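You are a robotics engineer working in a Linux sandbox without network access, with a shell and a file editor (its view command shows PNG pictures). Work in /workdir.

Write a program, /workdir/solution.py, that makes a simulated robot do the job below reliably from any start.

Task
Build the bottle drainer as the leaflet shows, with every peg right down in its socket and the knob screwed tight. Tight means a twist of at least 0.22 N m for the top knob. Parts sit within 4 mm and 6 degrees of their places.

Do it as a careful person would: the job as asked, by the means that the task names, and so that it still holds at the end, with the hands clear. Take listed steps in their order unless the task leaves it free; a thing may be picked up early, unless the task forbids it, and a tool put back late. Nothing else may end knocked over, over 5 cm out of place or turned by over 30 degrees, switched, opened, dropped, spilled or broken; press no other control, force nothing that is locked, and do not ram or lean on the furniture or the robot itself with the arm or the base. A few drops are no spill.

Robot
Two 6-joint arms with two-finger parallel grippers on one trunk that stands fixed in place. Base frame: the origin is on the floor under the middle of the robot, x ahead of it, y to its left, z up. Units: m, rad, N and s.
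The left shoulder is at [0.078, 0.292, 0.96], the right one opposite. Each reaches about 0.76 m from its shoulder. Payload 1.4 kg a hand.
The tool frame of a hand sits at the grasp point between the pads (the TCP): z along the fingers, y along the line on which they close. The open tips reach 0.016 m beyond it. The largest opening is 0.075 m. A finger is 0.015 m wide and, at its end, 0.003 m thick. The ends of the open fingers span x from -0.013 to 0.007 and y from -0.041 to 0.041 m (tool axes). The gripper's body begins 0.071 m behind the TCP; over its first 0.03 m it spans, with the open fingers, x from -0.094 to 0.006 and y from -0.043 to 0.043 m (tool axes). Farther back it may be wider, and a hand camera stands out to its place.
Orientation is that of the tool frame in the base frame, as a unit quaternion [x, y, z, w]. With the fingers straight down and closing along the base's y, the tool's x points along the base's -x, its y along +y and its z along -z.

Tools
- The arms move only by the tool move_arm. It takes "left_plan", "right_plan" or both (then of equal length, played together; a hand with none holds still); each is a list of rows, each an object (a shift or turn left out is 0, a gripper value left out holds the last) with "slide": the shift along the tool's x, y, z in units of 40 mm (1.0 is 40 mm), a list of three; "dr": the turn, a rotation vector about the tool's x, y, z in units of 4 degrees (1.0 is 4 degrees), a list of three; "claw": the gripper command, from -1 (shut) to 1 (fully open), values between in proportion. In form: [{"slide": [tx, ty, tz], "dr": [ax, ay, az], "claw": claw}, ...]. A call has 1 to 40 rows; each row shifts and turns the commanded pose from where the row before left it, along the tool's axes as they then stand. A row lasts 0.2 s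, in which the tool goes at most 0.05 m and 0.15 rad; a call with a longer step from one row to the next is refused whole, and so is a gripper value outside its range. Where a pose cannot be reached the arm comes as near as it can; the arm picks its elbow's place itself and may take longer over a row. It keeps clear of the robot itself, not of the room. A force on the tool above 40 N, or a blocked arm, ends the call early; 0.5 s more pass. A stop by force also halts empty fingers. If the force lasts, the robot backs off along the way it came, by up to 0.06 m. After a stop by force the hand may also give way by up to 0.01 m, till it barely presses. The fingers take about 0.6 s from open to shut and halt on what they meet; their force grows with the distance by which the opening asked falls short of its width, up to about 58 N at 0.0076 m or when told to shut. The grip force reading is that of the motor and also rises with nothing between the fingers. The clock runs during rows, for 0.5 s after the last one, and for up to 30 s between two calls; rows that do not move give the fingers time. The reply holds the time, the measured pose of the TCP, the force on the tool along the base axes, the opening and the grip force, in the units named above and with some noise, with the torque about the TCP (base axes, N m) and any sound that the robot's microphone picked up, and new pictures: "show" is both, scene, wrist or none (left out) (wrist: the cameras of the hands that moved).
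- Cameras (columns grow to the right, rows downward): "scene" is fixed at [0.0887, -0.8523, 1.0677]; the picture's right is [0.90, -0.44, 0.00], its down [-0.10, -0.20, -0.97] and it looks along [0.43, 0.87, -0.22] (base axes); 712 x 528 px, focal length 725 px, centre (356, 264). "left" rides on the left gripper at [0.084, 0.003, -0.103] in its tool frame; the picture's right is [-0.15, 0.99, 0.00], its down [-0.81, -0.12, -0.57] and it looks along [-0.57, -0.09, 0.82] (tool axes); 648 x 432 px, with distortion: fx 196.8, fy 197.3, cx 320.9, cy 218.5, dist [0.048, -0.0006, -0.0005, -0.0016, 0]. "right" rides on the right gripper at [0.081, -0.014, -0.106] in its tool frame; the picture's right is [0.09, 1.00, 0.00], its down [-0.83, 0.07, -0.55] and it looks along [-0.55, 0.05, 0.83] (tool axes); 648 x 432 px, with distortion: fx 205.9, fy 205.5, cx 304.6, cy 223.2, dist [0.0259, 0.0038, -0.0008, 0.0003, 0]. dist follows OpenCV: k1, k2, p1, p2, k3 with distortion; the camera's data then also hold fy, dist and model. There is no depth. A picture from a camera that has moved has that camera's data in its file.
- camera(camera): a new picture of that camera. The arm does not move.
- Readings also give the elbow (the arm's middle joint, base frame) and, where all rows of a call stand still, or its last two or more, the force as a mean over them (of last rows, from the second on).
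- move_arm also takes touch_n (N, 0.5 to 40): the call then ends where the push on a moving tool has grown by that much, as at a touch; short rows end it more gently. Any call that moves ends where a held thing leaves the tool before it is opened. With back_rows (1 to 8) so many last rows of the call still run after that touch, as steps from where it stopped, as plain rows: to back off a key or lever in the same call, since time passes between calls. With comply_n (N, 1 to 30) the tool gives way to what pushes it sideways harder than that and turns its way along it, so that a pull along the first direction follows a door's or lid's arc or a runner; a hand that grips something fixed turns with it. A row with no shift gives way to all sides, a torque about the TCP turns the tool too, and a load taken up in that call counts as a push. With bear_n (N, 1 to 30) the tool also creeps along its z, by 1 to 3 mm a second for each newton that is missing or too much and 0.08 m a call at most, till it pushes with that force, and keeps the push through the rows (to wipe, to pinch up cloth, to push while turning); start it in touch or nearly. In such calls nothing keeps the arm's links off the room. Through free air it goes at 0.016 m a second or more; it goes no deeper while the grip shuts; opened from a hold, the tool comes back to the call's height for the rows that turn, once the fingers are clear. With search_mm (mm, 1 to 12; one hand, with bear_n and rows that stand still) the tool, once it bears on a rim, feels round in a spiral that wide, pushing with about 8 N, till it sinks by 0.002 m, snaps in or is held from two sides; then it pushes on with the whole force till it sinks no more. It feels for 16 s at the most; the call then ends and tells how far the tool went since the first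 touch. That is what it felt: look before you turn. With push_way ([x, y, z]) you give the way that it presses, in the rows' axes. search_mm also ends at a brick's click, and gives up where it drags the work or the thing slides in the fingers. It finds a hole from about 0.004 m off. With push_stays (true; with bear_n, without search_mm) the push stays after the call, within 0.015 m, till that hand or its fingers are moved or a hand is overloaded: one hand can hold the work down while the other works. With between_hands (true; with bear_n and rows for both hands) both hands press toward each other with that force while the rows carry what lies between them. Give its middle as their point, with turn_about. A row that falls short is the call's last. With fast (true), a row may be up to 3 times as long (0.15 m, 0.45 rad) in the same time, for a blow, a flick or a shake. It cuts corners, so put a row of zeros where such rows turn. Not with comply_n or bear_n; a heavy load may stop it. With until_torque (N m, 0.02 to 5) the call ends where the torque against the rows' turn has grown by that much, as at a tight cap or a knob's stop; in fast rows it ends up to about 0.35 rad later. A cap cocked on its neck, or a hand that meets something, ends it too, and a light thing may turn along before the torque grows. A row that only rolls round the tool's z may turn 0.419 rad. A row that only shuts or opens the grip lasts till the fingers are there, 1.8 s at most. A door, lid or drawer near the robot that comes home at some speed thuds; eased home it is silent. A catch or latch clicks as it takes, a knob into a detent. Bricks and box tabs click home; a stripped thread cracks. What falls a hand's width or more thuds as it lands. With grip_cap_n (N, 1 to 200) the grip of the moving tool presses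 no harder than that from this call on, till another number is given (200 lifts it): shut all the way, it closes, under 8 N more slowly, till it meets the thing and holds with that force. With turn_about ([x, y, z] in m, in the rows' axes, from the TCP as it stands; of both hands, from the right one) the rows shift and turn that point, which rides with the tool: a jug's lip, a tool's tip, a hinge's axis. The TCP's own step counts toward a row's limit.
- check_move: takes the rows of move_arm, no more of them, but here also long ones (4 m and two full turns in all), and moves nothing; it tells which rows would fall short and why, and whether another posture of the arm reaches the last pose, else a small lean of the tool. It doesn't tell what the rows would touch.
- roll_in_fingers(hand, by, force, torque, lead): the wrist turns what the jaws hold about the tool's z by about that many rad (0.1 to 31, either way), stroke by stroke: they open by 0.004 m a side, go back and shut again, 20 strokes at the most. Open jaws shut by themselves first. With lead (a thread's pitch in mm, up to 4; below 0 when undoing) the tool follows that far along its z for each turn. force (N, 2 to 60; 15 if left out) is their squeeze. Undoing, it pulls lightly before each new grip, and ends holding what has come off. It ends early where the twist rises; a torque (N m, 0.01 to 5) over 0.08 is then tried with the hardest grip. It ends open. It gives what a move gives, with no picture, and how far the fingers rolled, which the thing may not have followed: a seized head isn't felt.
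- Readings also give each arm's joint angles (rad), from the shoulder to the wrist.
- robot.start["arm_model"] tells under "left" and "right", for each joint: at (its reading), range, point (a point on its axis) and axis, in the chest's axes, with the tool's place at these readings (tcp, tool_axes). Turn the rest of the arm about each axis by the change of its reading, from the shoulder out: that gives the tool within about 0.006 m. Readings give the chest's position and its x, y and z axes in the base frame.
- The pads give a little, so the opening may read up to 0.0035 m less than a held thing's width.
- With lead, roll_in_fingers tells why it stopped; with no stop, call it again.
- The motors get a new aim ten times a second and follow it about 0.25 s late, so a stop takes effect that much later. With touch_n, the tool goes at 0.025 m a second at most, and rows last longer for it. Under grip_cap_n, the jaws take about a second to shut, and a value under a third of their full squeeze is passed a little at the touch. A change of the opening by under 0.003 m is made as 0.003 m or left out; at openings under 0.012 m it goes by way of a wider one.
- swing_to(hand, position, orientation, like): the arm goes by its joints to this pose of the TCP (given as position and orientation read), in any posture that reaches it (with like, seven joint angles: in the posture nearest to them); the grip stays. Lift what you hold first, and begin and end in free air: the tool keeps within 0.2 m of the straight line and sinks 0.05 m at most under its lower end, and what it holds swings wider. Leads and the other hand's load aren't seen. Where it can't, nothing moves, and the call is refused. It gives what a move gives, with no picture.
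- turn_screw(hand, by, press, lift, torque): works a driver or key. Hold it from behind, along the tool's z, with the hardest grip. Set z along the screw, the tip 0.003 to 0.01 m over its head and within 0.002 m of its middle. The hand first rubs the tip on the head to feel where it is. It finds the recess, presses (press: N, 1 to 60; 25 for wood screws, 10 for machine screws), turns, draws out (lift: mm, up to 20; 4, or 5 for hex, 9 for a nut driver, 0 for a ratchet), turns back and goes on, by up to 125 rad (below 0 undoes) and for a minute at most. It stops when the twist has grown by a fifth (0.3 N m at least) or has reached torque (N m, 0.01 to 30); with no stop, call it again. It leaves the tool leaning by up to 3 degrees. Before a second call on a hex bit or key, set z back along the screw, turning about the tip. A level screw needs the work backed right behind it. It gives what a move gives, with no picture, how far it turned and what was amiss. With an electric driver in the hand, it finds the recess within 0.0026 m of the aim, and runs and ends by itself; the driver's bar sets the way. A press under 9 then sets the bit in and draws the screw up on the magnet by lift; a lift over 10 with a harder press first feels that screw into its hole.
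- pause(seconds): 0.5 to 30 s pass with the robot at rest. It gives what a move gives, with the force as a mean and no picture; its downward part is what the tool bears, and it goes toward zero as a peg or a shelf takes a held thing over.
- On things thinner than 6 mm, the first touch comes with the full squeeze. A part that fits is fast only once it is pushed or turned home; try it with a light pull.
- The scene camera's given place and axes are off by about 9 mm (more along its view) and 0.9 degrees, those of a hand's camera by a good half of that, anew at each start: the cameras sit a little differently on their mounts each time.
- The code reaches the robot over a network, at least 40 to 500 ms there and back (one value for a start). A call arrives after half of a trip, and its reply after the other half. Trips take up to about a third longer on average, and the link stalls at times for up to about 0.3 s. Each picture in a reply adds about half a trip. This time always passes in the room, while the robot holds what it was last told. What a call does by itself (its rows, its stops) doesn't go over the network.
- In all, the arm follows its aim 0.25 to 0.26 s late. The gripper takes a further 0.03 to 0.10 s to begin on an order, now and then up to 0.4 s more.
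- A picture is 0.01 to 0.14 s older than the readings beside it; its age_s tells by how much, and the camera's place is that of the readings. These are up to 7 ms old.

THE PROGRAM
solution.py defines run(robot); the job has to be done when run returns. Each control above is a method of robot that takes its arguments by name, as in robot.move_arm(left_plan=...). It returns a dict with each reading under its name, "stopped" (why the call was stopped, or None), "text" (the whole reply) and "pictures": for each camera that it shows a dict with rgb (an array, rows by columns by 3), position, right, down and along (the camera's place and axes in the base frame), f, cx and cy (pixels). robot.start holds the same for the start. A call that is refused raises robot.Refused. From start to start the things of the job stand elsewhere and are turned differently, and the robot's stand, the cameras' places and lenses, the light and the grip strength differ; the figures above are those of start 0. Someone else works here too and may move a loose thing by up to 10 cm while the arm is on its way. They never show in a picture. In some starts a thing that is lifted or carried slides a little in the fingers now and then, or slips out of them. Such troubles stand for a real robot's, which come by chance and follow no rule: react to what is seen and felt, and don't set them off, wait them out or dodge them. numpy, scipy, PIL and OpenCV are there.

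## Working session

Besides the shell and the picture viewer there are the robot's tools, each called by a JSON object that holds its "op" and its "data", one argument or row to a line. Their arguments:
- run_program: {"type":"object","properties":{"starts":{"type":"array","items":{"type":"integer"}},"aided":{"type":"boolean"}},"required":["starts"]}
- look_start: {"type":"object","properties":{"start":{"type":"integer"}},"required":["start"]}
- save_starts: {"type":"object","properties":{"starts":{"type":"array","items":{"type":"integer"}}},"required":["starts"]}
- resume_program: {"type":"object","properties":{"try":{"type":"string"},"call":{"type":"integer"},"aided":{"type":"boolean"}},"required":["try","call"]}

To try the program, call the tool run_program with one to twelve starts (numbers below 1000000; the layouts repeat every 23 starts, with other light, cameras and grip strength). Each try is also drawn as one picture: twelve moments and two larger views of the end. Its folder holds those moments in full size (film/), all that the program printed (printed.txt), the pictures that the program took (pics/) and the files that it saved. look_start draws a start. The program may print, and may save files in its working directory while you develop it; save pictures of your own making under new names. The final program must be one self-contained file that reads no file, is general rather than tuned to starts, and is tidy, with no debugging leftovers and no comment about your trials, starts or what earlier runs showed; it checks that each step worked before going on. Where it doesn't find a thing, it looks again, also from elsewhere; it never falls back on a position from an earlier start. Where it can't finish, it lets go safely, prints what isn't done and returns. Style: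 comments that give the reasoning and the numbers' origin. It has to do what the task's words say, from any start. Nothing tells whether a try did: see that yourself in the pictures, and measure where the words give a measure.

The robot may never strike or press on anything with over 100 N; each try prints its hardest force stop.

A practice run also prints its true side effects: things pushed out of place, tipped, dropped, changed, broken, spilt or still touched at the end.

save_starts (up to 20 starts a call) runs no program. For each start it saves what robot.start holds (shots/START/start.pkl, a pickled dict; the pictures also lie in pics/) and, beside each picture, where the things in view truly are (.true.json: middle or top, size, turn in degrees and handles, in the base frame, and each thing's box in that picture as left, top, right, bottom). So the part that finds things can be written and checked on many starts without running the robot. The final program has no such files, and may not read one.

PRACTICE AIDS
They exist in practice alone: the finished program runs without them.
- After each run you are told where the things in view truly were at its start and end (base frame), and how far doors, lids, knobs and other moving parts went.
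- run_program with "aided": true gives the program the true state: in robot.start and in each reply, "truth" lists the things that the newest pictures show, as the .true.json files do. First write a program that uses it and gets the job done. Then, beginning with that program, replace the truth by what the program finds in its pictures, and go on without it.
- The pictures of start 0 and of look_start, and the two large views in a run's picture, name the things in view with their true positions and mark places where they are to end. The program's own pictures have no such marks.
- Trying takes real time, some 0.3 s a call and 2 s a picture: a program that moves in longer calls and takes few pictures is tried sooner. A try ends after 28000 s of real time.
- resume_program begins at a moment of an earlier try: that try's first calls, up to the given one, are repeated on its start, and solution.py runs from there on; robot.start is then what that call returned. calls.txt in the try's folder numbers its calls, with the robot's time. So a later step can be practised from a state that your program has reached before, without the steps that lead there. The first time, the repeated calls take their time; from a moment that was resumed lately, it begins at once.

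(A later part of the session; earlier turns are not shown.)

```bash
cd /workdir; cat src/90_main.py
```

```text
# ---------------------------------------------------------------- the job

class Job(Turner):
    """Works through the leaflet's steps; each step goes on from whatever state a mishap has left."""

    def __init__(self, robot):
        super().__init__(robot)
        scene = self.scene
        self.stack = {part: Seat(part.name, self.dish, shift((BOSS + k * STACK) * EZ), POST - BOSS - k * STACK)
                      for k, part in enumerate([scene.green, scene.spacer, scene.red, scene.knob])}
        self.sockets = {hub: [Seat('peg', hub, T @ shift(-SOCKET * EZ), SOCKET) for T in MOUTHS[hub.name]]
                        for hub in (scene.green, scene.red)}
        self.holes = [Seat('peg', rack, T, RACK_TOP - T[2, 3]) for rack in scene.racks for T in RACK_HOLES]
        self.spots = []     # places on the table from which parts were taken
        self.home = None    # where the dish is meant to stand

    def steps(self):
        """What is to be done, in the leaflet's order: each step's name and its action."""
        def part(thing):
            return [(f'fit the {thing.name}', lambda: self.fill([self.stack[thing]], 1))]

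        def pegs(hub):
            return [(f'fit peg {n} in the {hub.name}', functools.partial(self.fill, self.sockets[hub], n))
                    for n in range(1, 7)] + [
                (f'look over the {hub.name}', lambda: self.inspect(hub)),
                (f'get every peg of the {hub.name} right down', lambda: self.fill(self.sockets[hub], 6))]

        scene = self.scene
        return [('raise the hands', self.wake), ('look over the table', self.survey), ('find the post', self.find_key),
                *part(scene.green), *pegs(scene.green),
                ('set the green hub straight', lambda: self.centre(scene.green)),
                *part(scene.spacer), *part(scene.red), *part(scene.knob),
                ('screw the knob tight', lambda: self.tighten(self.stack[scene.knob])), *pegs(scene.red)]

    def held(self):
        return next(((arm, t) for arm in self.arms for t in self.scene.things if t.parent is arm.hand), None)

    def loose(self, name):
        fitted = [seat.part for seat in itertools.chain(self.stack.values(), *self.sockets.values())]
        return [t for t in self.scene.things if t.name == name and t not in fitted]

    def in_the_way(self, pegs):
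        """Those of the pegs that keep the hands from a part that comes later."""
        for part, seat in reversed(self.stack.items()):
            if part.parent is self.table:
                now, free = (self.options([part], [seat], [self.dish, *gone])[0] for gone in ([], pegs))
                log(1, '   way', part.name, round(now.cost, 1), round(free.cost, 1))
                if now.cost > free.cost + 2:
                    space = Space(self.scene, free.arm, self.opening(part.name))
                    balls = space.spheres(free.arm.hand.solve(LIFTS @ rigid(part.pose()) @ free.grip))
                    return [p for p in pegs if gaps(balls, p.shape.placed(p.pose()), 0.03).min() < 12 * MM]
        return []

    def plan(self, things, seats, easy=1.6):
        """The best way to bring one of the things to a seat; to make it easy, the drainer is turned or shifted."""
        for moves_left in range(4, -1, -1):
            options = self.options(things, seats)
            best = min(options, key=lambda option: option.cost)
            log(1, '   costs', [round(o.cost, 1) for o in options], best.arm and (best.arm.name, round(np.arctan2(-best.grip[2, 0], -best.grip[2, 2]) / DEG)))
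            change = moves_left and best.cost > easy and self.better_place(things, seats, best.cost)
            if not change:
                return best
            spin, move = change
            here = self.dish.pose()[:3, 3]
            if self.home is None or move.any() or norm(self.home - here) > 0.025:
                self.home = here + move
            handle = next(t for t in (self.scene.knob, self.scene.red, self.dish) if t.rides_on(self.dish))
            self.shove(handle, max(spin, -STROKE), (self.home - here) * [1, 1, 0])

    def track_down(self, peg, seats):
        """Looks for a fallen peg near where it fell; it may have dropped into a hole or a socket."""
        place = peg.fell_at
        near = [s for s in self.holes + seats if norm((s.pose(0)[:3, 3] - place)[:2]) < 0.08 and self.vacant(s, peg)]
        with contextlib.suppress(NoWay):
            if near:        # from a new side each time, since a peg behind a hole may seem to stand in it
                view = self.look_at(self.nearest(place)[0], place, 0.25, 30 * DEG, DICE.uniform(-40, 40) * DEG)
                fit = self.scene.likeliest(view, peg, near, lambda seat: peg.put(seat.parent, seat.local, IN_RACK), 6)
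                log(1, '   in a hole?', round(fit.score, 2), round(fit.seen.sum()))
                if fit.score < 0.65 or fit.seen.sum() < 20:
                    peg.parent = None
        with contextlib.suppress(Trouble):
            self.seek([peg], views=4)
        for seat in self.holes + seats if peg.parent else ():
            T = inv(seat.pose(0)) @ peg.pose()
            if angle(T[:3, 2], EZ) < 15 * DEG and norm(apply(inv(seat.pose(0)), peg.middle)[:2]) < 12 * MM:
                seat.put(peg, 0, 0)
                raise Trouble(f'the peg has dropped into the {seat.parent.name}')

    def choices(self, seats):
        """The parts that may go into these seats, in groups: the most urgent first."""
        def cost(thing):
            return min(option.cost for option in self.options([thing], seats))

        things = [t for t in self.loose(seats[0].name) if self.scene.located(t)]
        for thing in things:
            if thing.lying:
                before = cost(thing)
                thing.flip()
                if cost(thing) > before:
                    thing.flip()
                yield [thing]
        upright = [t for t in things if not t.lying]
        if seats[0].name == 'peg':
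            yield self.in_the_way(upright)
        yield upright

    def fetch(self, seats):
        """Finds, takes and lifts a part for one of these seats."""
        name = seats[0].name
        self.seek([self.dish])
        for peg in self.scene.pegs:
            if not peg.parent and name == 'peg':
                self.track_down(peg, seats)
        self.seek(self.loose(name))
        for things in filter(None, self.choices(seats)):
            cost, arm, thing, grip, _ = self.plan(things, seats)
            if np.isfinite(cost):
                if thing.parent is self.table and not thing.lying:
                    self.spots.append(thing.in_parent())
                self.take(arm, thing, grip)
                return self.lift(arm, thing)
        for thing in self.loose(name):
            if thing.lying:     # something else may have been taken for it
                thing.fall()
            thing.lost = thing.parent is self.table     # it is looked at anew before the next try
        raise Trouble(f'no hand can bring the {name} to its seat')

    def easiest(self, arm, thing, seats):
        """Of these seats, the one to which a part is brought most easily as it is held; None if to none."""
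        space = Space(self.scene, arm, self.opening(thing.name), [thing], alone=True)
        costs = [seat.costs(space, inv(thing.in_parent())[None])[0, ::seat.period].min() for seat in seats]
        return seats[np.argmin(costs)] if np.isfinite(costs).any() else None

    def set_down(self):
        """Puts a held part back where a part has stood; a peg into a rack or, failing that, on top of one."""
        if not self.held():
            return
        arm, thing = self.held()
        self.tries += 1
        seats = [Seat(thing.name, self.table, T, 0) for T in self.spots]
        if thing.name == 'peg':
            seats += [Seat('peg', rack, shift((0, y, RACK_TOP)), 0) for rack in self.scene.racks for y in mm(-22, 22)]
            seats = self.holes if self.tries < len(ASIDE) + 4 else seats
        seat = self.easiest(arm, thing, [seat for seat in seats if self.vacant(seat, thing)])
        if not seat:
            raise Trouble(f'there is no place to put the {thing.name} down')
        self.enter(arm, thing, seat)
        self.lower(arm, thing, seat)
        self.release(arm, thing, seat)

    def vacant(self, seat, thing):
        solids = merge(t.shape.placed(t.pose()) for t in self.scene.known() if t not in (thing, seat.parent))
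        return gaps(carry(seat.pose(0), thing.shape.balls), solids, 0.01).min() > 5 * MM

    def fill(self, seats, count):
        """Fits parts till so many of these seats are filled, and checks that each is right down."""
        while True:
            if not self.held():
                for seat in seats:
                    self.settle(seat)
            free = [seat for seat in seats if not seat.part]
            if len(seats) - len(free) >= count:
                return
            if not self.held():
                self.fetch(free)
            arm, thing = self.held()
            if self.tries and thing.name not in MOUTHS:
                self.cross_check(arm, thing)
            self.tries += 1
            self.seek([self.dish])
            seat = self.easiest(arm, thing, free)
            if not seat or self.tries >= len(ASIDE):
                self.set_down()
                raise Trouble(f"the {thing.name} couldn't be fitted as it sat in the fingers")
            self.enter(arm, thing, seat)
            {'peg': self.press_home, 'knob': self.start_knob}.get(thing.name, self.lower)(arm, thing, seat)
            self.release(arm, thing, seat)

    def settle(self, seat):
        """Looks till one view shows a part right down or three show that it isn't; then takes hold of it again."""
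        thing, heights = seat.part, []
        if not thing or seat.checked:
            return
        point = apply(thing.pose(), GRIPS[thing.name].height * EZ)
        for aside, arm in itertools.product((0, 40, -40), self.nearest(point)):
            with contextlib.suppress(NoWay):
                height = self.gauge(self.look_at(arm, point, 0.18, 35 * DEG, aside * DEG), seat)
                heights += [] if np.isnan(height) else [height]
            if len(heights) == 3 or min(heights, default=1) < seat.allowed:
                break
        # Where the pictures can't tell, it counts that the part was felt to go in.
        seat.checked = len(heights) < 3 or min(heights) < seat.allowed
        if seat.checked:
            return
        if np.isinf(np.median(heights)):
            seat.part = None
            thing.fall()
            raise Trouble(f'the {thing.name} is not in its seat')
        seat.repairs += 1
        option = self.plan([thing], [seat], easy=4)
        if np.isinf(option.cost):
            raise Trouble(f'the {thing.name} is not right down, and no hand can get at it')
        self.take(option.arm, thing, option.grip, unit(thing.pose()[:3, 2]))
        seat.part, self.over = None, seat
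        if thing.name == 'peg':     # pulling it out would lift a loose hub, so it is set straight and pushed again
            self.press_home(option.arm, thing, seat)
            self.release(option.arm, thing, seat)
        else:
            self.lift(option.arm, thing, 20 * MM - seat.offset(thing)[2])
        raise Trouble(f'the {thing.name} was not right down')

    def inspect(self, hub):
        """Gauges all of a hub's pegs once more. One camera alone sees some of them end on, or not at all."""
        point, seats = apply(hub.pose(), 0.07 * EZ), self.sockets[hub]
        for arm in self.nearest(point):
            with contextlib.suppress(NoWay):
                view = seats and self.look_at(arm, point, 0.22, 35 * DEG)
                for seat in seats:
                    seat.checked = self.gauge(view, seat) < seat.allowed
            seats = [seat for seat in seats if not seat.checked]

    def recover(self):
        """Frees the hands after a mishap; a part that is still held stays held."""
        for arm in self.arms:
            thing = next((t for t in self.scene.things if t.parent is arm.hand), None)
            if thing and not self.holds(arm, thing):
                # Over a seat it may have dropped into it; the next looks will tell.
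                (self.over.receive if norm(self.over.offset(thing)[:2]) < 8 * MM else Thing.fall)(thing)
                thing = None
                arm.bear(0)
            if not thing and arm.opening == 0:
                arm.jaws(min(OPEN, arm.hand.gap + SLACK))
            self.back_off(arm)

    def persist(self, what, step, attempts=12):
        """Tries a step till it works."""
        for _ in range(attempts):
            try:
                keep(self, '%03d' % DBG['calls'])
                self.recover()
                step()
                log(1, 'done', what, DBG['t'])
                return True
            except (Trouble, ValueError, IndexError) as why:    # the latter two: a fit or a plan without a solution
                print(f'Trying to {what}: {why}.')
                log(1, 'TROUBLE', what, why, 'P', DBG['n'], 'c', DBG['calls'], '<'.join(f.name for f in traceback.extract_tb(why.__traceback__)[::-1]))
        return False

    def clear_away(self):
        for arm in self.arms:
            self.park(arm)


def run(robot):
    """Builds the drainer; where a step fails for good, puts down what is held and tells what is left."""
    robot = Spy(robot)  # dev
    job = Job(robot)
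    steps = job.steps()
    while steps and job.persist(*steps[0]):
        steps.pop(0)
    job.persist('put down what is held', job.set_down)
    job.persist('clear the hands away', job.clear_away)
    print('Not done: ' + '; '.join(what for what, _ in steps) if steps else 'The drainer is built.')
```

```bash
cd /workdir; cat src/80_job.py src/70_arm.py
```

```text
# ---------------------------------------------------------------- looking about

class Crew:
    """Both arms and what their cameras have shown."""

    # Views that together cover an arm's half of the table: x, y, the hand's pitch and its turn aside.
    SURVEY = (0.42, 0.42, 10, 0), (0.62, 0.46, 20, -30), (0.68, 0.2, 50, 25), (0.6, 0.04, 20, 0), (0.42, 0.12, 15, -25)

    def __init__(self, robot):
        self.scene = Scene()
        self.table, self.dish = self.scene.table, self.scene.dish
        self.arms = [Arm(robot, self.scene.belief, name, side) for name, side in (('left', -1), ('right', 1))]
        self.scene.cameras = [arm.camera for arm in self.arms]

    def other(self, arm):
        return self.arms[arm is self.arms[0]]

    def nearest(self, point):
        return sorted(self.arms, key=lambda arm: norm(point - shoulder(arm.side)))

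    @staticmethod
    def rest(arm):
        """The posture in which an arm waits: drawn in, high, and turned away from the work."""
        return arm.hand.solve(shift((0.27, -0.47 * arm.side, 1.03)) @ slant(-0.7 * arm.side, 25 * DEG))

    def parked(self, arm):
        return norm((self.rest(arm) - arm.hand.q) * LEVER) < 0.04

    def park(self, arm):
        if not self.parked(arm):
            arm.play(Space(self.scene, arm).route(self.rest(arm)), free=True)

    def go(self, arm, q, opening=None):
        space = Space(self.scene, arm, None if opening is None else max(opening, arm.opening))
        arm.play(space.route(q), opening=opening, free=True)

    @staticmethod
    def back_off(arm):
        """Leaves a tight place by the way noted for it, as far as the arm reaches."""
        goal, arm.way_out = arm.way_out, None
        for short in () if goal is None else (0, 0.2, 0.4, 0.6, 0.8):
            with contextlib.suppress(NoWay):
                return arm.slide(shift(short * (arm.hand.pose() - goal)[:3, 3]) @ goal, free=True)

    def look(self, arm, view=None):
        view = view or arm.view()
        T0 = arm.hand.pose()  # dev
        self.scene.update(view)
        trace(self, arm, view, T0)
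        return view

    def look_at(self, arm, point, distance, pitch, aside=0.0):
        """Takes a picture of a point, with the other arm out of the way, and learns from it."""
        self.park(self.other(arm))
        self.go(arm, Space(self.scene, arm).viewpoint(arm.camera, np.array(point), distance, pitch, aside))
        return self.look(arm)

    def wake(self):
        """Lifts both hands above the post's height."""
        for arm in self.arms:
            arm.relax()
            x, y, z = arm.hand.pose()[:3, 3]
            bearing = arm.side * arm.hand.q[0]
            up = arm.hand.solve(shift((x, y, max(z, 1.02))) @ slant(bearing, np.arange(10, 70, 10) * DEG))
            arm.play(np.linspace(arm.hand.q, up[np.argmax(arm.hand.leeway(up) > 0.1)], 7), opening=OPEN)

    def survey(self):
        """Looks over the whole table from above. This also measures the errors of arms and cameras."""
        taken = []
        for arm in self.arms:
            self.park(self.other(arm))
            for x, y, pitch, aside in self.SURVEY:
                point, space = np.array([x, -arm.side * y, self.table.height]), Space(self.scene, arm)
                self.go(arm, space.viewpoint(arm.camera, point, 0.36, pitch * DEG, arm.side * aside * DEG))
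                taken.append((arm.view(), [(a.hand.motors, a.hand.drive) for a in self.arms]))
        self.study(taken)

    def study(self, taken):
        """Finds the things in the survey's pictures.

        A picture that is fitted from a poor guess can mislead the next ones. So they are gone through
        in several orders, each time twice, and the result that agrees best with all of them is kept.
        """
        def go_through(pictures):
            for view, postures in pictures:
                for arm, posture in zip(self.arms, postures):
                    arm.hand.moved(*posture)
                scene.update(view)
            return sum(hits - 0.35 * seen for view, _ in pictures for hits, seen, _ in view.report.values())

        scene, results = self.scene, []
        for camera in scene.cameras:
            camera.calibrate([view for view, _ in taken if view.camera is camera])
        blank, prior = scene.save(), scene.belief.P.copy()
        for first in (2, 4, 7, 9):
            scene.restore(blank)
            for _ in range(2):
                scene.belief.P = prior.copy()
                for thing in scene.standing():
                    thing.parent = None
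                go_through(taken[first:] + taken[:first])
            results.append((go_through(taken), scene.save()))
        log(1, '   study', [round(t[0]) for t in results])
        DBG['results'] = results  # dev
        scene.restore(max(results, key=lambda result: result[0])[1])

    def seek(self, things, views=None):
        """Looks for any one of these things: where it was last, then over the whole table from three angles."""
        def found():
            return any(scene.located(t) for t in things)

        scene, thing, ratings = self.scene, things[0], []
        if found():
            return
        if thing.name in RODS and thing.parent is self.table:
            thing.fall()
        place = thing.pose()[:3, 3] if thing.base else thing.fell_at
        angles = np.array([(25, 0), (25, 45), (25, -45), (0, 0)]) + DICE.uniform(-1, 1, 2) * [10, 25]   # new each time
        last = [] if place is None else [(*place[:2], *how) for how in angles]
        table = [(x, side * y, pitch + raised, turned - side * aside)
                 for raised, turned in ((0, 0), (15, 45), (15, -45))
                 for side in (1, -1) for x, y, pitch, aside in self.SURVEY]
        for x, y, pitch, aside in (last + table)[:views]:
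            point = np.array([x, y, self.table.height])
            with contextlib.suppress(NoWay):
                view = self.look_at(self.nearest(point)[0], point, 0.33, pitch * DEG, aside * DEG)
                if thing.name in RODS and not thing.parent:
                    ratings.append(scene.ridges(view))
                    if len(ratings) > 2:
                        scene.find_fallen(view, thing, ratings[-5:], point)
            if found():
                return
        raise Trouble(f"the {thing.name} can't be found")

    def find_key(self):
        """Finds which way the post's hexagon faces, from its edges in a close view."""
        for thing in [self.dish, *self.scene.racks]:
            self.seek([thing])
        self.scene.surveyed = True
        point = apply(self.dish.pose(), 0.13 * EZ)
        view = self.look_at(self.nearest(point)[0], point, 0.14, 45 * DEG)
        if not self.scene.shows(view, self.dish):
            raise Trouble('the dish is not where it was')
        self.dish.shape = KEYED_DISH
        self.scene.likeliest(view, self.dish, np.arange(0, 60, 10) * DEG, lambda yaw: self.dish.face(yaw, 10 * DEG), 0)
# ---------------------------------------------------------------- driving an arm

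class Trouble(Exception):
    """A step went otherwise than planned."""


class NoWay(Trouble):
    """A move was not begun, since there is no room or reach for it."""


class Stiff(Trouble):
    """A turn has met the twist at which it was to end."""


def wrench(force, point, torque=(0, 0, 0)):
    """A force through a point, and a torque, as force and moment about the base's origin."""
    return np.r_[force, np.cross(point, force) + torque]


class Arm:
    """Leads a hand through true postures, making up for its errors, friction and softness.

    Each motor is a spring between its aim and its angle. So the aim has to lead by the friction,
    and by the give under any force that the hand is to exert; what it leads by beyond that tells
    the force that the hand meets.
    """

    # How far a moving motor trails its aim (rad), how much that grows for each N m of the arm's
    # weight, and how it scatters: calibrated as aim less reading at the end of free moves.
    FRICTION = np.array([4.3, 3.7, 9.4, 10.2, 8.4, 6.5]) * 1e-3
    BEARING = np.array([0, 0.3, 0, 0, 0, 0])
    SCATTER = np.array([1.1, 1.6, 1.8, 2.3, 1.2, 1.2]) * 1e-3
    # The commanded pose (m, rad) jitters from call to call, and slowly drifts from the sum of the rows.
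    JITTER, DRIFT = np.repeat([[0.45, 1.9], [0.15, 0.25]], 3, axis=1) * 1e-3
    ROW = 0.044, 0.14       # m and rad: a little under what move_arm allows in a row

    def __init__(self, robot, belief, name, side):
        self.robot, self.name, self.side, self.hand = robot, name, side, Hand(belief, side)
        # What the aim has to make up for: friction, drift, the share of the arm's own weight that
        # each motor leaves unbalanced, and the weight in the hand.
        self.trim = Belief()
        self.friction = self.trim.add(0.15 * self.FRICTION, self.FRICTION)
        self.drift, _, self.weight = map(self.trim.add, (3 * self.DRIFT, [0.018] * 6, [0]))
        self.aim, self.give, self.opening = self.motors(robot.start), np.zeros(6), OPEN
        self.read(robot.start)
        self.camera = Camera(self.hand, robot.start['pictures'][name])
        self.way_out = None     # the pose to which the hand can safely back off from a tight place

    def motors(self, reply):
        """The motors' angles; they come rounded to 0.1 degree, and the TCP's reading refines them."""
        q = np.delete(reply[f'{self.name}_joint angles'], 2)
        F = frames(self.side, q)
        J = jacobian(self.side, F)[:3]
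        return q + J.T @ np.linalg.solve(J @ J.T + 0.02 * np.eye(3), reply[f'{self.name}_position'] - F[6][:3, 3])

    def leads(self, q):
        """How far each motor trails its aim in a posture, for each unit of each part of the trim."""
        F = frames(self.side, q)
        J, torques = jacobian(self.side, F), weight_torques(self.side, F)
        return np.c_[np.diag(1 + self.BEARING * np.abs(torques)), damped_inverse(J),
                     np.diag(torques / STIFFNESS), J[2] / STIFFNESS]

    def read(self, reply):
        """Takes in the readings of a reply."""
        motors = self.motors(reply)
        self.trim.loosen(self.drift, np.diag(self.DRIFT))
        give = self.give + self.leads(motors)[:, self.weight] @ self.trim.x[self.weight]
        self.hand.moved(motors, np.tanh((self.aim - motors) / 0.002), STIFFNESS * give)
        self.hand.gap = max(0.0, reply[f'{self.name}_finger_gap'])
        self.torque = np.array(reply[f'{self.name}_ft_torque'])
        self.force = np.array(reply[f'{self.name}_ft_force'])  # dev

    def bear(self, weight):
        """Takes up a load of about this weight, or none."""
        self.trim.forget(self.weight)
        self.trim.x[self.weight] = weight
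        self.trim.loosen(self.weight, 0.3 * weight * np.eye(1))

    def relax(self):
        """Sets the aim to where the arm is; after a stop this also makes the aim known again."""
        self.aim, self.give = np.clip(self.hand.motors, LOW + 0.01, HIGH - 0.01), np.zeros(6)
        self.trim.forget(self.drift)
        self.trim.loosen(self.drift, np.diag(3 * self.DRIFT))
        T = fk(self.side, self.aim)
        try:
            self.read(self.robot.swing_to(hand=self.name, position=T[:3, 3].tolist(),
                                          orientation=Rotation.from_matrix(T[:3, :3]).as_quat().tolist(),
                                          like=np.insert(self.aim, 2, 0).tolist()))
        except self.robot.Refused as why:
            print(f'The {self.name} arm could not be set to its reading: {why}')

    def aims(self, path, wrenches):
        """The aims that take the hand through these postures while it exerts these wrenches."""
        at, ways, x = self.hand.q, None, self.trim.x
        for q, load in zip(path, np.broadcast_to(wrenches, (len(path), 6))):
            leads = self.leads(q)
            friction, weight = (leads[:, k] @ x[k] for k in (self.friction, self.weight))
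            drift = leads @ x - friction - weight
            if ways is None:
                ways = np.clip((self.aim - self.hand.motors - self.give - drift - weight) / friction, -1, 1)
            # A joint that hardly has to move keeps the lead that it has.
            at, ways = q, np.sign(q - at) + (ways - np.sign(q - at)) * np.exp(-np.abs(q - at) / 0.0015)
            self.give = load @ screws(self.side, frames(self.side, q)) / STIFFNESS
            ahead = ways * friction + weight + self.give
            sag = self.hand.flex(self.hand.motors_for(q, 1), STIFFNESS * (weight + self.give))
            motors = self.hand.motors_for(q - sag + Hand.PLAY * np.tanh(ahead / 0.002))
            yield np.clip(motors + ahead + drift, LOW - [0, 0, 0.1, 0, 0, 0] + 0.008, HIGH - 0.008)

    def rows(self, start, end):
        """The rows of move_arm from one aim to the next."""
        for n in itertools.count(1):
            T = fk(self.side, np.linspace(start, end, n + 1))
            steps = [(D[:3, 3], rotvec(D)) for D in inv(T[:-1]) @ T[1:]]
            if np.all(norm(np.array(steps)) < self.ROW):
                return [{'slide': (p / 0.04).tolist(), 'dr': (r / (4 * DEG)).tolist()} for p, r in steps]

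    def play(self, path, wrenches=np.zeros(6), opening=None, free=False, **until):
        """Runs through true postures. A move in free air also shows how great the friction is now."""
        rows, motors = [], self.hand.motors
        for aim in self.aims(path, wrenches):
            rows += self.rows(self.aim, aim)
            self.aim = aim
        rows.append({'slide': [0, 0, 0]})
        if opening is not None:
            self.opening, rows[0]['claw'] = opening, float(2 * opening / OPEN - 1)
        for first in range(0, len(rows), 40):
            try:
                reply = self.robot.move_arm(**{f'{self.name}_plan': rows[first:first + 40]}, **until)
                self.read(reply)
                why = reply['stopped'] or 'out of reach' in reply['text'] and 'out of reach'
            except self.robot.Refused as refusal:
                why = f'refused: {refusal}'
            if why:
                self.relax()
                raise (Stiff if 'torque grew' in why else Trouble)(f'the {self.name} arm stopped short ({why})')
        if free:
            moved = self.hand.motors - motors if len(path) < 4 else path[-1] - path[-4]
            self.learn(np.sign(moved) * (np.abs(moved) > 0.002) * (np.abs(self.hand.motors - motors) > 0.002))

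    def learn(self, ways):
        """Updates the trim after a free move that ended going these ways; a joint at rest tells little."""
        leads = self.leads(self.hand.motors)
        resting = (ways == 0) * 0.65 * (leads[:, self.friction] @ self.FRICTION)
        jitter = leads[:, self.drift] * self.JITTER
        leads[:, self.friction] *= ways
        log(3, 'LAG', self.side, *self.hand.motors.round(3), *ways, *((self.aim - self.hand.motors) * 1e3).round(1), self.hand.gap, *(leads @ self.trim.x * 1e3).round(1), *(self.trim.x[6:18] * 1e3).round(1), self.trim.x[-1].round(2))
        self.trim.measure(leads, self.aim - self.hand.motors,
                          np.diag(self.SCATTER ** 2 + resting ** 2) + jitter @ jitter.T)

    def follow(self, poses, **how):
        path = self.hand.solve(poses)
        if self.hand.leeway(path).min() < -0.03:
            raise NoWay(f"the way is beyond the {self.name} arm's reach")
        self.play(path, **how)

    def slide(self, T, step=6 * MM, **how):
        """Goes straight to a pose, about this far in each row."""
        start = self.hand.pose()
        move, spin = T[:3, 3] - start[:3, 3], rotvec(T @ inv(start))
        n = int(np.ceil((norm(move) + 0.1 * norm(spin)) / step + 1e-6))
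        self.follow(np.array([pose(rot(k * spin) @ start[:3, :3], start[:3, 3] + k * move)
                              for k in np.arange(1, n + 1) / n]), **how)

    def jaws(self, opening):
        """Opens or shuts the fingers. Any push is ended first, or the sprung arm would leap."""
        if self.give.any():
            self.play([self.hand.q] * 3)
        self.play([self.hand.q] * 3, opening=opening)

    def view(self):
        return View(self.robot.camera(camera=self.name)['pictures'][self.name], self.camera)
```

```bash
cd /workdir; cat src/88_turn.py; cat src/55_bodies.py
```

```text
# ---------------------------------------------------------------- turning the knob and the dish
# The hand can't point straight down at the post's height, so it can't turn the knob by its wrist
# alone: the whole hand swings round the post instead.

STROKE = 120 * DEG      # about the most that an arm can swing round the post
STILL = np.zeros(3)
TIGHT = 0.22            # N m, as the task asks
FEIGNED = 0.14          # N m: the most that the joints' friction adds to the reading of the twist
AMPLE = 2 * TIGHT       # a stroke ends at this twist; at about twice as much the pads roll off the round knob
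SWAY = 20 * MM          # how far the dish is slid to and fro while it is turned
NEAREST = 0.46          # with its middle no nearer than this x, the dish is clear of the table's edge


class Turner(Fitter):
    """Screws the knob, and turns or shifts the whole drainer to bring a seat within easy reach."""

    def arc(self, T, spin, move=STILL, steps=None):
        """The poses of something that goes round the post by spin while the post shifts by move."""
        k = np.linspace(0, 1, steps or 2 + int(abs(spin) / 0.11 + norm(move) / 0.005))
        foot = shift(self.dish.pose()[:3, 3])
        about = foot @ hinge(2, k * spin) @ inv(foot)
        about[:, :3, 3] += k[:, None] * move
        return about @ T[..., None, :, :]

    def plan_swing(self, handle, spin, move=STILL):
        """The arm and the grip on the handle that suit a swing best, and the share of it that they manage."""
        grips, plans = self.grips(handle)[0], []
        for arm in self.arms:
            taking = self.taking(arm, handle) + 0.3 * self.parked(arm)
            space = Space(self.scene, arm, self.opening(handle.name), self.scene.group(self.dish), alone=True)
            for share in (1, 0.75, 0.5, 0.3):
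                poses = self.arc(rigid(handle.pose()) @ grips, share * spin, share * move, 5)
                cost = taking + space.cost(np.concatenate([LIFTS[-1] @ poses[:, :, -1:], poses], axis=2))
                plans.append((cost.min() - 4 * np.log(share), arm, grips.reshape(-1, 4, 4)[cost.argmin()], share))
        cost, arm, grip, share = min(plans, key=lambda plan: plan[0])
        log(1, '   swing plan', handle.name, round(spin / DEG), move, arm.name, round(cost, 1), share, round(np.arccos(-grip[2, 2]) / DEG))
        if np.isinf(cost):
            raise Trouble(f"no hand can swing the {handle.name}")
        return arm, grip, share

    def let_go(self, arm, handle, spins):
        """Opens the fingers after a swing, and finds by which of these angles, if any, the dish has turned."""
        arm.jaws(self.opening(handle.name))
        view = arm.view()
        yaw = heading(self.dish.in_parent())  # dev
        self.scene.disturb(handle, 6)
        if len(spins):
            self.scene.find_spin(view, spins)
        self.look(arm, view)
        log(1, '   turned', round(wrap(heading(self.dish.in_parent()) - yaw, 2 * np.pi) / DEG), self.dish.pose()[:2, 3])
        compare(self)

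    def swing(self, arm, spin, wrenches):
        """Swings a hand that grips the knob round the post, and tells the twist that it meets at the end."""
        try:
            arm.follow(self.arc(arm.hand.pose(), spin)[1:], wrenches=wrenches, until_torque=AMPLE)
            log(1, '   swung', arm.force, arm.torque, arm.hand.gap)
            return arm.torque[2]
        except Stiff:
            return AMPLE
        finally:
            arm.way_out = LIFTS[-1] @ arm.hand.pose()

    def dragged(self, arm, start):
        """How far a hand that grips the drainer has shifted the post since it had this pose."""
        post = np.r_[self.dish.pose()[:2, 3], start[2, 3]]
        return (apply(arm.hand.pose() @ inv(start), post) - post) * [1, 1, 0]

    def pinch(self, hub):
        """Turns a hub straight, by shutting the fingers on the place where one of its pegs or sockets belongs."""
        def hand_at(grip, back):
            return rigid(hub.pose()) @ turn(-askew(hub) * EZ) @ grip @ shift(-back * EZ)

        # The fingers' ends take a peg near its top, or a socket by its rim, and start clear of either.
        height, opening = (mm(71, 45) if len(self.scene.group(hub)) > 1 else mm(-3, 37)) * self.table.scale
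        grips = np.concatenate([rigid(zoom(self.table.scale) @ T) @ shift(height * EZ)
                                @ slant(np.pi, np.arange(0, 60, 10) * DEG) for T in MOUTHS[hub.name]])
        poses = np.stack([hand_at(grips, back) for back in mm(10, 25, 40)], axis=1)
        costs = np.array([Space(self.scene, arm, opening, alone=True).cost(poses, -MM) for arm in self.arms])
        k, best = np.unravel_index(costs.argmin(), costs.shape)
        log(1, '   pinch', k, best, costs.round(1).reshape(2, 6, -1).min(-1).tolist())
        if np.isinf(costs.min()):
            raise NoWay(f'no hand can turn the {hub.name}')
        arm, grip = self.arms[k], grips[best]
        self.park(self.other(arm))
        self.go(arm, arm.hand.solve(hand_at(grip, 40 * MM)), opening)
        arm.way_out = arm.hand.pose()
        for back in mm(24, 15, 10):
            self.confirm(arm, hub, functools.partial(hand_at, grip))
            arm.slide(hand_at(grip, back), 2.5 * MM, free=True)
            log(1, '   at pinch', ((inv(hand_at(grip, back)) @ arm.hand.pose())[:3, 3] * 1e3).round(1))
        arm.jaws(0)
        log(1, '   shut', arm.hand.gap)
        arm.jaws(opening)
        self.scene.disturb(hub, 1)
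        self.back_off(arm)
        self.look(arm)

    def centre(self, hub):
        """Brings a hub to the middle of its play on the hexagon: 7 degrees either way, where 6 are allowed."""
        self.seek([self.dish])
        for allowed in (2.5, 2.5, 3, 4):    # the pictures tell it to about a degree
            log(1, '   askew', hub.name, round(askew(hub) / DEG, 1))
            compare(self)
            if abs(askew(hub)) < allowed * DEG:
                return
            with contextlib.suppress(NoWay):
                self.pinch(hub)
        print(f'The {hub.name} stays turned by about {askew(hub) / DEG:.0f} degrees.')

    def start_knob(self, arm, knob, seat):
        """Presses the knob on the stud and turns it; then tries with a light pull whether it has caught."""
        arm.slide(seat.hand(knob, -MM), MM, wrenches=seat.push(3))
        log(1, '   on stud', (seat.offset(knob) * 1e3).round(1), arm.force)
        self.swing(arm, -seat.sweep * 15 * DEG, seat.push(4))
        level = seat.offset(knob)[2]
        arm.slide(shift(8 * MM * EZ) @ arm.hand.pose(), 2 * MM, wrenches=seat.push(-4))     # well above the friction
        log(1, '   pulled', round((seat.offset(knob)[2] - level) * 1e3, 1), arm.force)
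        if seat.offset(knob)[2] > level + 4 * MM:
            raise Trouble('the knob has not caught the thread')

    def tighten(self, seat):
        """Screws the knob down stroke by stroke, till it stops the hand or the whole dish turns along."""
        def hand_at(lift):
            return shift(knob.pose()[:3, 3] + lift * EZ) @ grip

        knob, red = seat.part, self.scene.red
        for hub in (self.scene.green, red):
            self.centre(hub)
        allowed = max(2 * DEG, abs(askew(red))) + 1.5 * DEG
        arm, grip, share = self.plan_swing(knob, -STROKE)
        spin, twists = -share * STROKE, [0]
        self.grasp(arm, knob, grip)
        # Each stroke begins on the same side, however the dish turns.
        grip = pose(rigid(knob.pose())[:3, :3]) @ grip
        while True:
            start = arm.hand.pose()
            twists.append(self.swing(arm, spin, seat.push(2)))
            firm = twists[-1] > TIGHT
            knob.loosen(spread(0.1, 1, 0, 0))
            if firm:
                self.dish.local = shift(self.dragged(arm, start)) @ self.dish.local
            self.let_go(arm, knob, np.linspace(0, spin, 13 * firm))
            log(1, '   knob', len(twists) - 1, round(seat.proud * 1e3, 1), twists[-1])
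            # The nearer the readings are to the mark, the more strokes in a row have to pass it.
            if any(min(twists[-n:]) > TIGHT + (3 - n) * FEIGNED for n in (1, 2, 3)):
                break
            if max(twists) < TIGHT and abs(askew(red)) > allowed:
                raise Trouble('the red hub has turned under the knob')
            # The thread takes it down by 1.25 mm a turn, through the 8 mm of the stud.
            if len(twists) * -spin > 10 * 2 * np.pi:
                raise Trouble('the knob does not get tight')
            arm.follow(self.arc(hand_at(0), spin)[-2::-1], free=True)
            arm.way_out = LIFTS[-1] @ arm.hand.pose()
            self.close_in(arm, knob, hand_at)
        self.back_off(arm)
        if seat.proud > 3.5 * MM:
            raise Trouble('the knob is stuck above the red hub')

    def shove(self, handle, spin, move):
        """Turns the drainer clockwise, which keeps the knob tight, and shifts it.

        The heavy dish takes 0.75 N m to turn, and at 0.5 N m the post's hexagon pries the fingers
        open. While it slides it turns much more easily, so it is walked round, to and fro.
        """
        arm, grip, share = self.plan_swing(handle, spin, move)
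        spin, move = share * spin, share * move
        sway = max(SWAY * Shape.ring(12), key=lambda m: self.room(m + move / 2) - 0.1 * m[0]) * (spin != 0)
        self.grasp(arm, handle, grip)
        stations = list(self.arc(arm.hand.pose(), spin, move, 2 + int(abs(spin) / (11 * DEG) + norm(move) / 0.02))[1:])
        lift, drag, gap = 0 if handle.name in MOUTHS else 7, 9, arm.hand.gap
        for step in range(2 * len(stations) + 4):
            start, target = arm.hand.pose(), shift(sway * (step % 2 == 0)) @ stations[0]
            way = unit((target - start)[:3, 3] * [1, 1, 0])
            arm.slide(target, 5 * MM, wrenches=wrench(drag * way + lift * EZ, target[:3, 3], 0.4 * np.sign(spin) * EZ))
            turned = turn(rotvec(arm.hand.pose() @ inv(start)) * EZ)
            self.dish.local = shift(self.dragged(arm, start)) @ self.dish.local @ turned
            arm.way_out = LIFTS[-1] @ arm.hand.pose()
            # The arm gives by 3 mm for each newton of friction that wasn't allowed for.
            short = (target - arm.hand.pose())[:3, 3] @ way
            drag = np.clip(drag + 0.6 * short / (3 * MM), 3, 20)
            log(1, '   walk', len(stations), round(short * 1e3, 1), round(drag, 1), ((arm.hand.pose() - target)[:3, 3] * 1e3).round(1), arm.force, arm.torque[2], round((arm.hand.gap - gap) * 1e3, 1))
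            if arm.hand.gap < gap + 0.9 * MM and short < 6 * MM:
                if len(stations) == 1 and (step % 2 or not spin):
                    break
                stations = stations[1:] or stations
        self.let_go(arm, handle, np.arange(0, DEG - spin, 10 * DEG))    # it may have slipped by any part of the way
        self.back_off(arm)

    def room(self, move):
        """The gap, up to 12 mm, that the dish would have to the things around it after a shift."""
        solids = merge(t.shape.placed(t.pose()) for t in self.scene.known() if not t.rides_on(self.dish))
        rim = np.c_[RIM * Shape.ring(48) + 0.022 * EZ, np.full(48, 3 * MM)]
        return gaps(carry(shift(move) @ self.dish.pose(), rim), solids, 12 * MM).min()

    def free_moves(self):
        """The shifts of the dish, toward the robot or aside, for which there is room."""
        x, least = self.dish.pose()[0, 3], min(8 * MM, self.room(STILL))
        for way in Shape.ring(16)[4:13]:
            for move in way * np.arange(0.02, 0.15, 0.02)[:, None]:
                if x + move[0] < min(NEAREST, x - MM) or self.room(move) < least:
                    break
                yield move

    def better_place(self, things, seats, cost):
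        """A turn (for pegs) or shift of the drainer after which the next part is much easier to fit, or None."""
        if things[0].name == 'peg':
            changes = [(-spin, STILL) for spin in np.arange(30, 360, 30) * DEG]
        else:
            changes = [(0.0, move) for move in self.free_moves()]
        here, merit = self.dish.local, []
        for spin, move in changes:
            self.dish.local = shift(move) @ here @ turn(spin * EZ)
            costs = np.array([option.cost for option in self.options(things, seats)])
            merit.append(np.exp(-costs - 0.2 * abs(spin) - 12 * norm(move)).sum() * (costs.min() < cost - 1))
        self.dish.local = here
        log(1, '   better place', np.round(merit, 2))
        return changes[np.argmax(merit)] if any(merit) else None
# ---------------------------------------------------------------- what the belief describes
# Each body has pose(), and motion(): how that pose depends on the belief, as seven rows (shift at
# the base's origin, turn, change of scale about that origin).

class Table:
    """The table's top; it also keeps the scale that all parts share."""

    name = 'table'

    def __init__(self, belief):
        # First guesses only (a usual table, parts of nominal size); the pictures give both.
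        self.belief, self.at, self.scale_at = belief, belief.add([0.025], 0.72), belief.add([0.05], 1.0)

    @property
    def height(self):
        return self.belief.x[self.at][0]

    @property
    def scale(self):
        return self.belief.x[self.scale_at][0]

    def pose(self):
        return shift(self.height * EZ)

    def motion(self):
        M = np.zeros((7, len(self.belief.x)))
        M[2, self.at] = 1
        return M


def spread(across, along, tilt, yaw):
    """Standard deviations of a pose: mm across and along z, degrees of tilt and about z."""
    return np.r_[mm(across, across, along), np.array([tilt, tilt, yaw]) * DEG]


class Thing:
    """A part that stands on the table, sits on another part or is held by a hand: its parent."""

    halo = 0.5 * MM

    def __init__(self, table, name):
        self.table, self.belief, self.name, self.shape = table, table.belief, name, SHAPES[name]
        self.at, self.parent, self.local = self.belief.add(np.zeros(6)), None, np.eye(4)
        self.lost = False       # a picture has shown that it isn't where it is believed to be
        self.fell_at = None     # where it was when it fell, if it has fallen

    def put(self, parent, local, sigma, pivot=None):
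        self.parent, self.local = parent, local
        self.belief.forget(self.at)
        self.loosen(sigma, pivot)

    def loosen(self, sigma, pivot=None):
        """Adds doubt, in the parent's axes; the turns are about the pivot, or about its own foot."""
        arm = np.zeros(3) if pivot is None else pivot - self.in_parent()[:3, 3]
        self.belief.loosen(self.at, adjoint(shift(arm)) * sigma)

    def fall(self):
        """Gives it up for lost. Where it was thought to lie tells less than where it first fell."""
        self.fell_at, self.parent = self.fell_at if self.lying else self.middle, None

    def flip(self):
        """Takes the other end of a lying rod to be its foot."""
        length = RODS[self.name][1] * (self.table.scale if self.parent is self.table else 1)
        self.put(self.parent, self.in_parent() @ pose(rot(np.pi * EY), length * EZ), spread(2, 2, 1, 2))

    @property
    def middle(self):
        return apply(self.pose(), self.shape.balls[:, :3].mean(0))

    @property
    def lying(self):
        return self.base is self.table and self.parent.name in ('table', 'dish') and self.local[2, 2] < 0.9

    def face(self, yaw, sigma):
        """Sets its turn about the parent's z anew."""
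        self.local = pose(rot(yaw * EZ), self.local[:3, 3])
        self.belief.forget(self.at.stop - 1)
        self.loosen(np.r_[np.zeros(5), sigma])

    def pass_to(self, parent):
        """Gives it a new parent where it is, keeping what is known of its pose."""
        T, before = self.pose(), self.motion()
        self.parent, self.local = parent, rigid(inv(parent.pose()) @ T)
        self.belief.x[self.at] = 0
        after = self.motion()
        own, after[:, self.at] = after[:6, self.at].copy(), 0
        A, P = np.linalg.solve(own, (before - after)[:6]), self.belief.P
        P[self.at] = A @ P
        P[:, self.at] = P @ A.T

    @property
    def base(self):
        """The table or the hand that bears it in the end; None while it isn't found."""
        return self.parent.base if isinstance(self.parent, Thing) else self.parent

    def rides_on(self, other):
        return self is other or isinstance(self.parent, Thing) and self.parent.rides_on(other)

    def in_parent(self):
        x = self.belief.x[self.at]
        return pose(rot(x[3:]) @ self.local[:3, :3], self.local[:3, 3] + x[:3])

    def pose(self):
        T = self.parent.pose() @ self.in_parent()
        return T if isinstance(self.parent, Thing) else T @ zoom(self.table.scale)

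    def motion(self):
        M, foot = self.parent.motion(), self.pose()[:3, 3]
        M[:6, self.at] = adjoint(pose(rigid(self.parent.pose())[:3, :3], foot))
        if not isinstance(self.parent, Thing):
            M[:, self.table.scale_at.start] = np.r_[-foot, 0, 0, 0, 1] / self.table.scale
        return M


class Hand:
    """Where a hand truly is: its motors' angles plus the errors that the pictures reveal.

    The sizes of these errors are calibrated against the hand cameras, over the whole workspace.
    """

    FLEX = np.array([0, 0.86, 0.4, 5.5, 14, 0]) * 1e-3      # rad per N m of the arm's own weight
    PLAY = np.array([2.4, 0.7, 0.2, 0.3, 0.7, 0.8]) * 1e-3  # rad that a link trails its motor
    WOBBLE = np.array([0.8, 1.0, 1.0, 1.8, 1.8, 1.8]) * 1e-3    # what is left, changing with the posture
    MOST = 0.15     # rad: the amendment grows as the elbow straightens, and is cut short at this size
    halo = 1.5 * MM

    def __init__(self, belief, side):
        self.belief, self.side = belief, side
        self.offsets, self.wobble = belief.add([0.035, 0.008, 0.009, 0.045, 0.022, 0.04]), belief.add(self.WOBBLE)
        # The readings are amended as if the arm's base stood elsewhere, such that in spite of the
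        # joints' offsets the TCP is about right while the hand points down.
        self.footing = belief.add([0.002, 0.003, 0.002, 0.004, 0.007, 0.005], [0, 0, 0, 0, -0.021, 0])
        for part, joint, lever in ((0, 2, 0.24), (0, 3, 0.24), (2, 3, -0.044), (5, 0, -side), (5, 4, 0.33 * side)):
            belief.tie(self.footing.start + part, self.offsets.start + joint, lever)
        self.motors, self.drive, self.gap = np.zeros(6), np.zeros(6), OPEN
        self.sag, self.known = np.zeros(6), (None, None, None)

    def moved(self, motors, drive, torques=0.0):
        """Takes new motor angles, the way (-1 to 1) in which each leans on its link, and what it exerts."""
        keep = 0.97 * np.exp(-np.abs(motors - self.motors).sum() / 0.8)
        self.belief.forget(self.wobble, keep)
        self.belief.loosen(self.wobble, np.diag(self.WOBBLE) * np.sqrt(1 - keep ** 2))
        self.motors, self.drive, self.sag = motors, drive, self.flex(motors, torques)

    def loosen(self):
        """Allows for an uncommon error; at full stretch, the share of the amendment is in doubt as well."""
        step = self.amendment(self.motors)[0]
        unsure = 0.25 * min(1, np.abs(step).max() / self.MOST) ** 4 * step[0] * np.eye(6)[0]
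        self.belief.loosen(self.wobble, np.diag(np.hypot(6 * self.WOBBLE, unsure)))

    def flex(self, q, torques):
        return self.FLEX * (weight_torques(self.side, frames(self.side, q)) - torques)

    @property
    def shape(self):
        return hand_shape(int(round(self.gap / MM)))

    def amendment(self, motors):
        """The joints' step that stands in for the displaced base, the share of it that is made, and its map."""
        F, at = frames(self.side, motors), shift(shoulder(self.side))
        footing, inverse = self.belief.x[self.footing], damped_inverse(jacobian(self.side, F))
        move = (at @ nudge(footing) @ inv(at) @ F[6] - F[6])[..., :3, 3:]
        step = (inverse[..., :3] @ move)[..., 0] + inverse[..., 3:] @ footing[3:]
        return step, np.minimum(1, self.MOST / np.abs(step).max(-1, keepdims=True)), inverse

    def motors_for(self, q, rounds=8):
        """The motors' angles that give this true posture, sag and play apart."""
        motors = bare = q - self.belief.x[self.offsets] - self.belief.x[self.wobble]
        for _ in range(rounds):
            step, share, _ = self.amendment(np.nan_to_num(motors))
            motors = bare - share * step
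        return motors

    def posture(self):
        """The links' true angles and poses."""
        x = self.belief.x
        bare = self.motors + x[self.offsets] + x[self.wobble] + self.sag - self.PLAY * self.drive
        key = bare.tobytes() + x[self.footing].tobytes()
        if self.known[0] != key:
            step, share, _ = self.amendment(self.motors)
            self.known = key, bare + share * step, frames(self.side, bare + share * step)
        return self.known[1:]

    @property
    def q(self):
        return self.posture()[0]

    def pose(self, link=6):
        return self.posture()[1][link]

    def solve(self, T):
        return ik(self.side, T)

    def leeway(self, q):
        return np.minimum(leeway(self.motors_for(q - self.sag, 2)), leeway(q) + 0.02)

    def motion(self):
        step, share, inverse = self.amendment(self.motors)
        rate, k = inverse @ adjoint(shift(shoulder(self.side) - self.pose()[:3, 3])), np.abs(step).argmax()
        M = np.zeros((7, len(self.belief.x)))
        M[:6, self.offsets] = M[:6, self.wobble] = screws(self.side, self.posture()[1])
        M[:6, self.footing] = M[:6, self.offsets] @ (share * (rate - (share < 1) * np.outer(step / step[k], rate[k])))
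        return M


class Limb:
    """A shape that rides on a link of an arm."""

    halo = 0.0

    def __init__(self, hand, link, shape):
        self.hand, self.link, self.shape, self.motion = hand, link, shape, hand.motion

    def pose(self):
        return self.hand.pose(self.link)


class Camera:
    """A hand's camera; it sits some millimetres (most along its view) and half a degree off its stated place."""

    def __init__(self, hand, picture):
        self.hand, self.at = hand, hand.belief.add(spread(3.5, 6, 0.35, 0.35))
        axes = Rotation.from_matrix(np.array([picture[k] for k in ('right', 'down', 'along')]).T)
        self.mount = inv(fk(hand.side, hand.motors)) @ pose(axes.as_matrix(), picture['position'])
        # Its housing, a cube of 24 mm behind the lens, and the bar that carries it from the gripper's motor.
        root, housing = mm(-14, 0, -110), apply(self.mount, mm(0, 0, -12))
        corners = np.array(list(itertools.product((-1, 1), repeat=3))) @ self.mount[:3, :3].T
        self.shape = Shape()
        self.shape.solid(housing + 16 * MM * corners)
        self.shape.solid([p + mm(0, y, z) for p in (root, housing) for y in (-9, 9) for z in (-9, 9)])
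        self.shape.beads(root, housing, 9 * MM)
        for corner in housing + 7 * MM * corners:
            self.shape.beads(corner, corner, 9 * MM)

    def pose(self):
        return self.hand.pose() @ self.mount @ nudge(self.hand.belief.x[self.at])

    def motion(self):
        M = self.hand.motion()
        M[:6, self.at] = adjoint(self.pose())
        return M

    def calibrate(self, views):
        """Finds how it sits from the open fingers' outline, starting from several distances to them."""
        belief, fingers = self.hand.belief, [Limb(self.hand, 6, finger_outline(OPEN))]
        prior, results = belief.save(), []
        for k, along in enumerate(np.arange(-20, 21, 2) * MM):
            belief.restore(prior)
            belief.x[self.at] = np.r_[along * EZ, 0, 0, 0]
            Fit(belief, views[k % len(views)], fingers, [])
            belief.P = prior[1].copy()
            results.append((np.mean([Fit(belief, view, fingers, [], 0).score for view in views]), belief.save()))
        log(1, '   fingers', [round(t[0], 2) for t in results])
        belief.restore(max(results, key=lambda result: result[0])[1])
```

```bash
cd /workdir; cat dev/lib.py dev/t64.py dev/ed.py dev/v.sh dev/x14.py; ls runs | tail -30
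```

```text
import glob,sys,pickle,json,time
for f in sorted(glob.glob('/workdir/src/[0-9]*.py')): exec(compile(open(f).read(),f,'exec'))
from ld import *
np.set_printoptions(suppress=True,linewidth=200,precision=3)
def truth(s):
    th={}
    for s2 in (s%23,s%23+23):
      for f in glob.glob(f'/workdir/shots/{s2}/pics/000_*.true.json'):
        for t in json.load(open(f))['things']: th.setdefault((t['name'],tuple(np.round(t['centre'][:2],3))),t)
      if len(th)>=16: break
    return list(th.values())
def layout(s):
    T=truth(s);d=[t for t in T if 'dish' in t['name']][0];sc=(d['size'][0]+d['size'][2])/.435;zt=d['foot_top_z'][0]
    L={}
    for t in T:
        n={'drip dish':'dish','wooden spacer':'spacer','top knob':'knob'}.get(t['name'],t['name'])
        if n in SHAPES: L[n]=pose(rot(EZ*t['yaw']*DEG),t['centre'][:2]+[zt])
    Q=np.array([t['centre'] for t in T if 'drainer peg' in t['name']])
    for sg in(1,-1):
        q=Q[Q[:,1]*sg>0][:,:2]
        u,s_,vt=np.linalg.svd(q-q.mean(0));L['rack%d'%sg]=pose(rot(EZ*np.arctan2(vt[1,1],vt[1,0])),[*q.mean(0),zt])
    return L,sc,zt
exec(open('/workdir/dev/dbg.py').read())
def truth(s):
    th={}
    for f in glob.glob(f'/workdir/shots/{s}/pics/000_*.true.json'):
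        for t in json.load(open(f))['things']: th[(t['name'],tuple(t['centre']))]=t
    return list(th.values())
def rundir(r): return glob.glob('/workdir/runs/'+r.replace('_','_start'))[0]
def state(r,name): return loads(open(sorted(glob.glob(rundir(r)+f'/s_{name}*.bin'))[0],'rb').read())
def picture(r,n):
    F=sorted(glob.glob(rundir(r)+'/pics/*.png'),key=lambda f:int(f.split('/')[-1].split('_')[0]));f=F[n+2 if any('scene' in f for f in F[:3]) else n-1];p=json.load(open(f[:-3]+'json'));p['rgb']=cv2.imread(f)[:,:,::-1];return p

def records(r,name):
    f=open(rundir(r)+'/'+name+'.pkl','rb');L=[]
    try:
        while 1: L.append(pickle.load(f))
    except EOFError: return L

class End(BaseException): pass
class Replay:
    "gives the recorded replies of a run from a call on (the run must have begun at call 0)"
    class Refused(Exception): pass
    def __init__(s,r,call,last=10**6):
        s.r,s.C,s.i,s.last=r,records(r,'calls'),call,last;DBG.update(save=False,states=False,calls=call)
        DBG['shots']=sum(n=='camera' for n,_ in s.C[:call+1]);DBG['n']=DBG['shots']+10*(call>20)
    def __getattr__(s,n):
        if n.startswith('__'): raise AttributeError(n)
        def call(**kw):
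            s.i+=1
            if s.i>=min(len(s.C),s.last) or s.C[s.i][0]!=n: raise End(s.i,n)
            x=dict(s.C[s.i][1]);DBG['calls']=s.i
            if x.get('truth'): DBG['truth']=x['truth']
            if n=='camera': DBG['shots']+=1;x['pictures']={kw['camera']:picture(s.r,DBG['shots'])}
            return x
        return call
def replay(r,call,last=10**6):
    c=state(r,'%03d'%call);R=Replay(r,call,last)
    for a in c.arms: a.robot=R
    return c
from lib import *
r='043_208'
C=records(r,'calls')
for i in range(43,52):
    n,x=C[i]
    if n!='camera': print(i,n,x['time'],x['right_joint angles'],x['right_position'],x['right_ft_force'],x['right_ft_torque'],x['right_finger_gap'],x['stopped'])
c=replay(r,28,49)
old=Arm.rows
def rows(s,a,b):
    if DBG['calls']>=46: print('aim',b)
    return old(s,a,b)
Arm.rows=rows
DBG['level']=1
try: c.fill([c.stack[c.scene.green]],1)
except End as e: print(e)
import glob
def edit(n,*pairs):
    p=glob.glob(f'/workdir/src/{n}*.py')[0] if n[0].isdigit() else '/workdir/dev/'+n;s=open(p).read()
    for a,b in zip(pairs[::2],pairs[1::2]):
        if isinstance(a,tuple):
            i=s.index(a[0]);j=s.index(a[1],i+1) if a[1] else len(s);s=s[:i]+b+s[j:]
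        else:
            assert s.count(a)==1,(s.count(a),a);s=s.replace(a,b)
    open(p,'w').write(s)
#!/bin/bash
# v.sh run fromP toP [extra exclude]
sed -n "/^P$2 /,/^P$3 /p" /workdir/runs/${1/_/_start}/dbg.txt | grep -v -E "cand|LAG|option|key |fingers 0${4:+|$4}" | sed 's/ z 0\..*//; s/  */ /g; s/\[ /[/g; s/\. / /g; s/ \]/]/g' | cut -c1-${W:-150}
def run(robot):
    c=loads(STATE,Spy(robot));S=c.scene
    steps=c.steps()
    steps=steps[[s[0] for s in steps].index('screw the knob tight'):]
    while steps and c.persist(*steps[0]): steps.pop(0)
    c.persist('put down',c.set_down)
    c.persist('clear',c.clear_away)
    print('left',[s[0] for s in steps])
039_start104
039_start121
039_start122
039_start123
039_start124
039_start125
039_start126
039_start127
039_start128
039_start129
039_start130
039_start47
040_start125
040_start148
040_start171
040_start194
041_start125
042_start125
043_start171
043_start207
043_start208
043_start209
043_start210
043_start211
043_start212
043_start213
043_start214
043_start215
043_start216
043_start218
```

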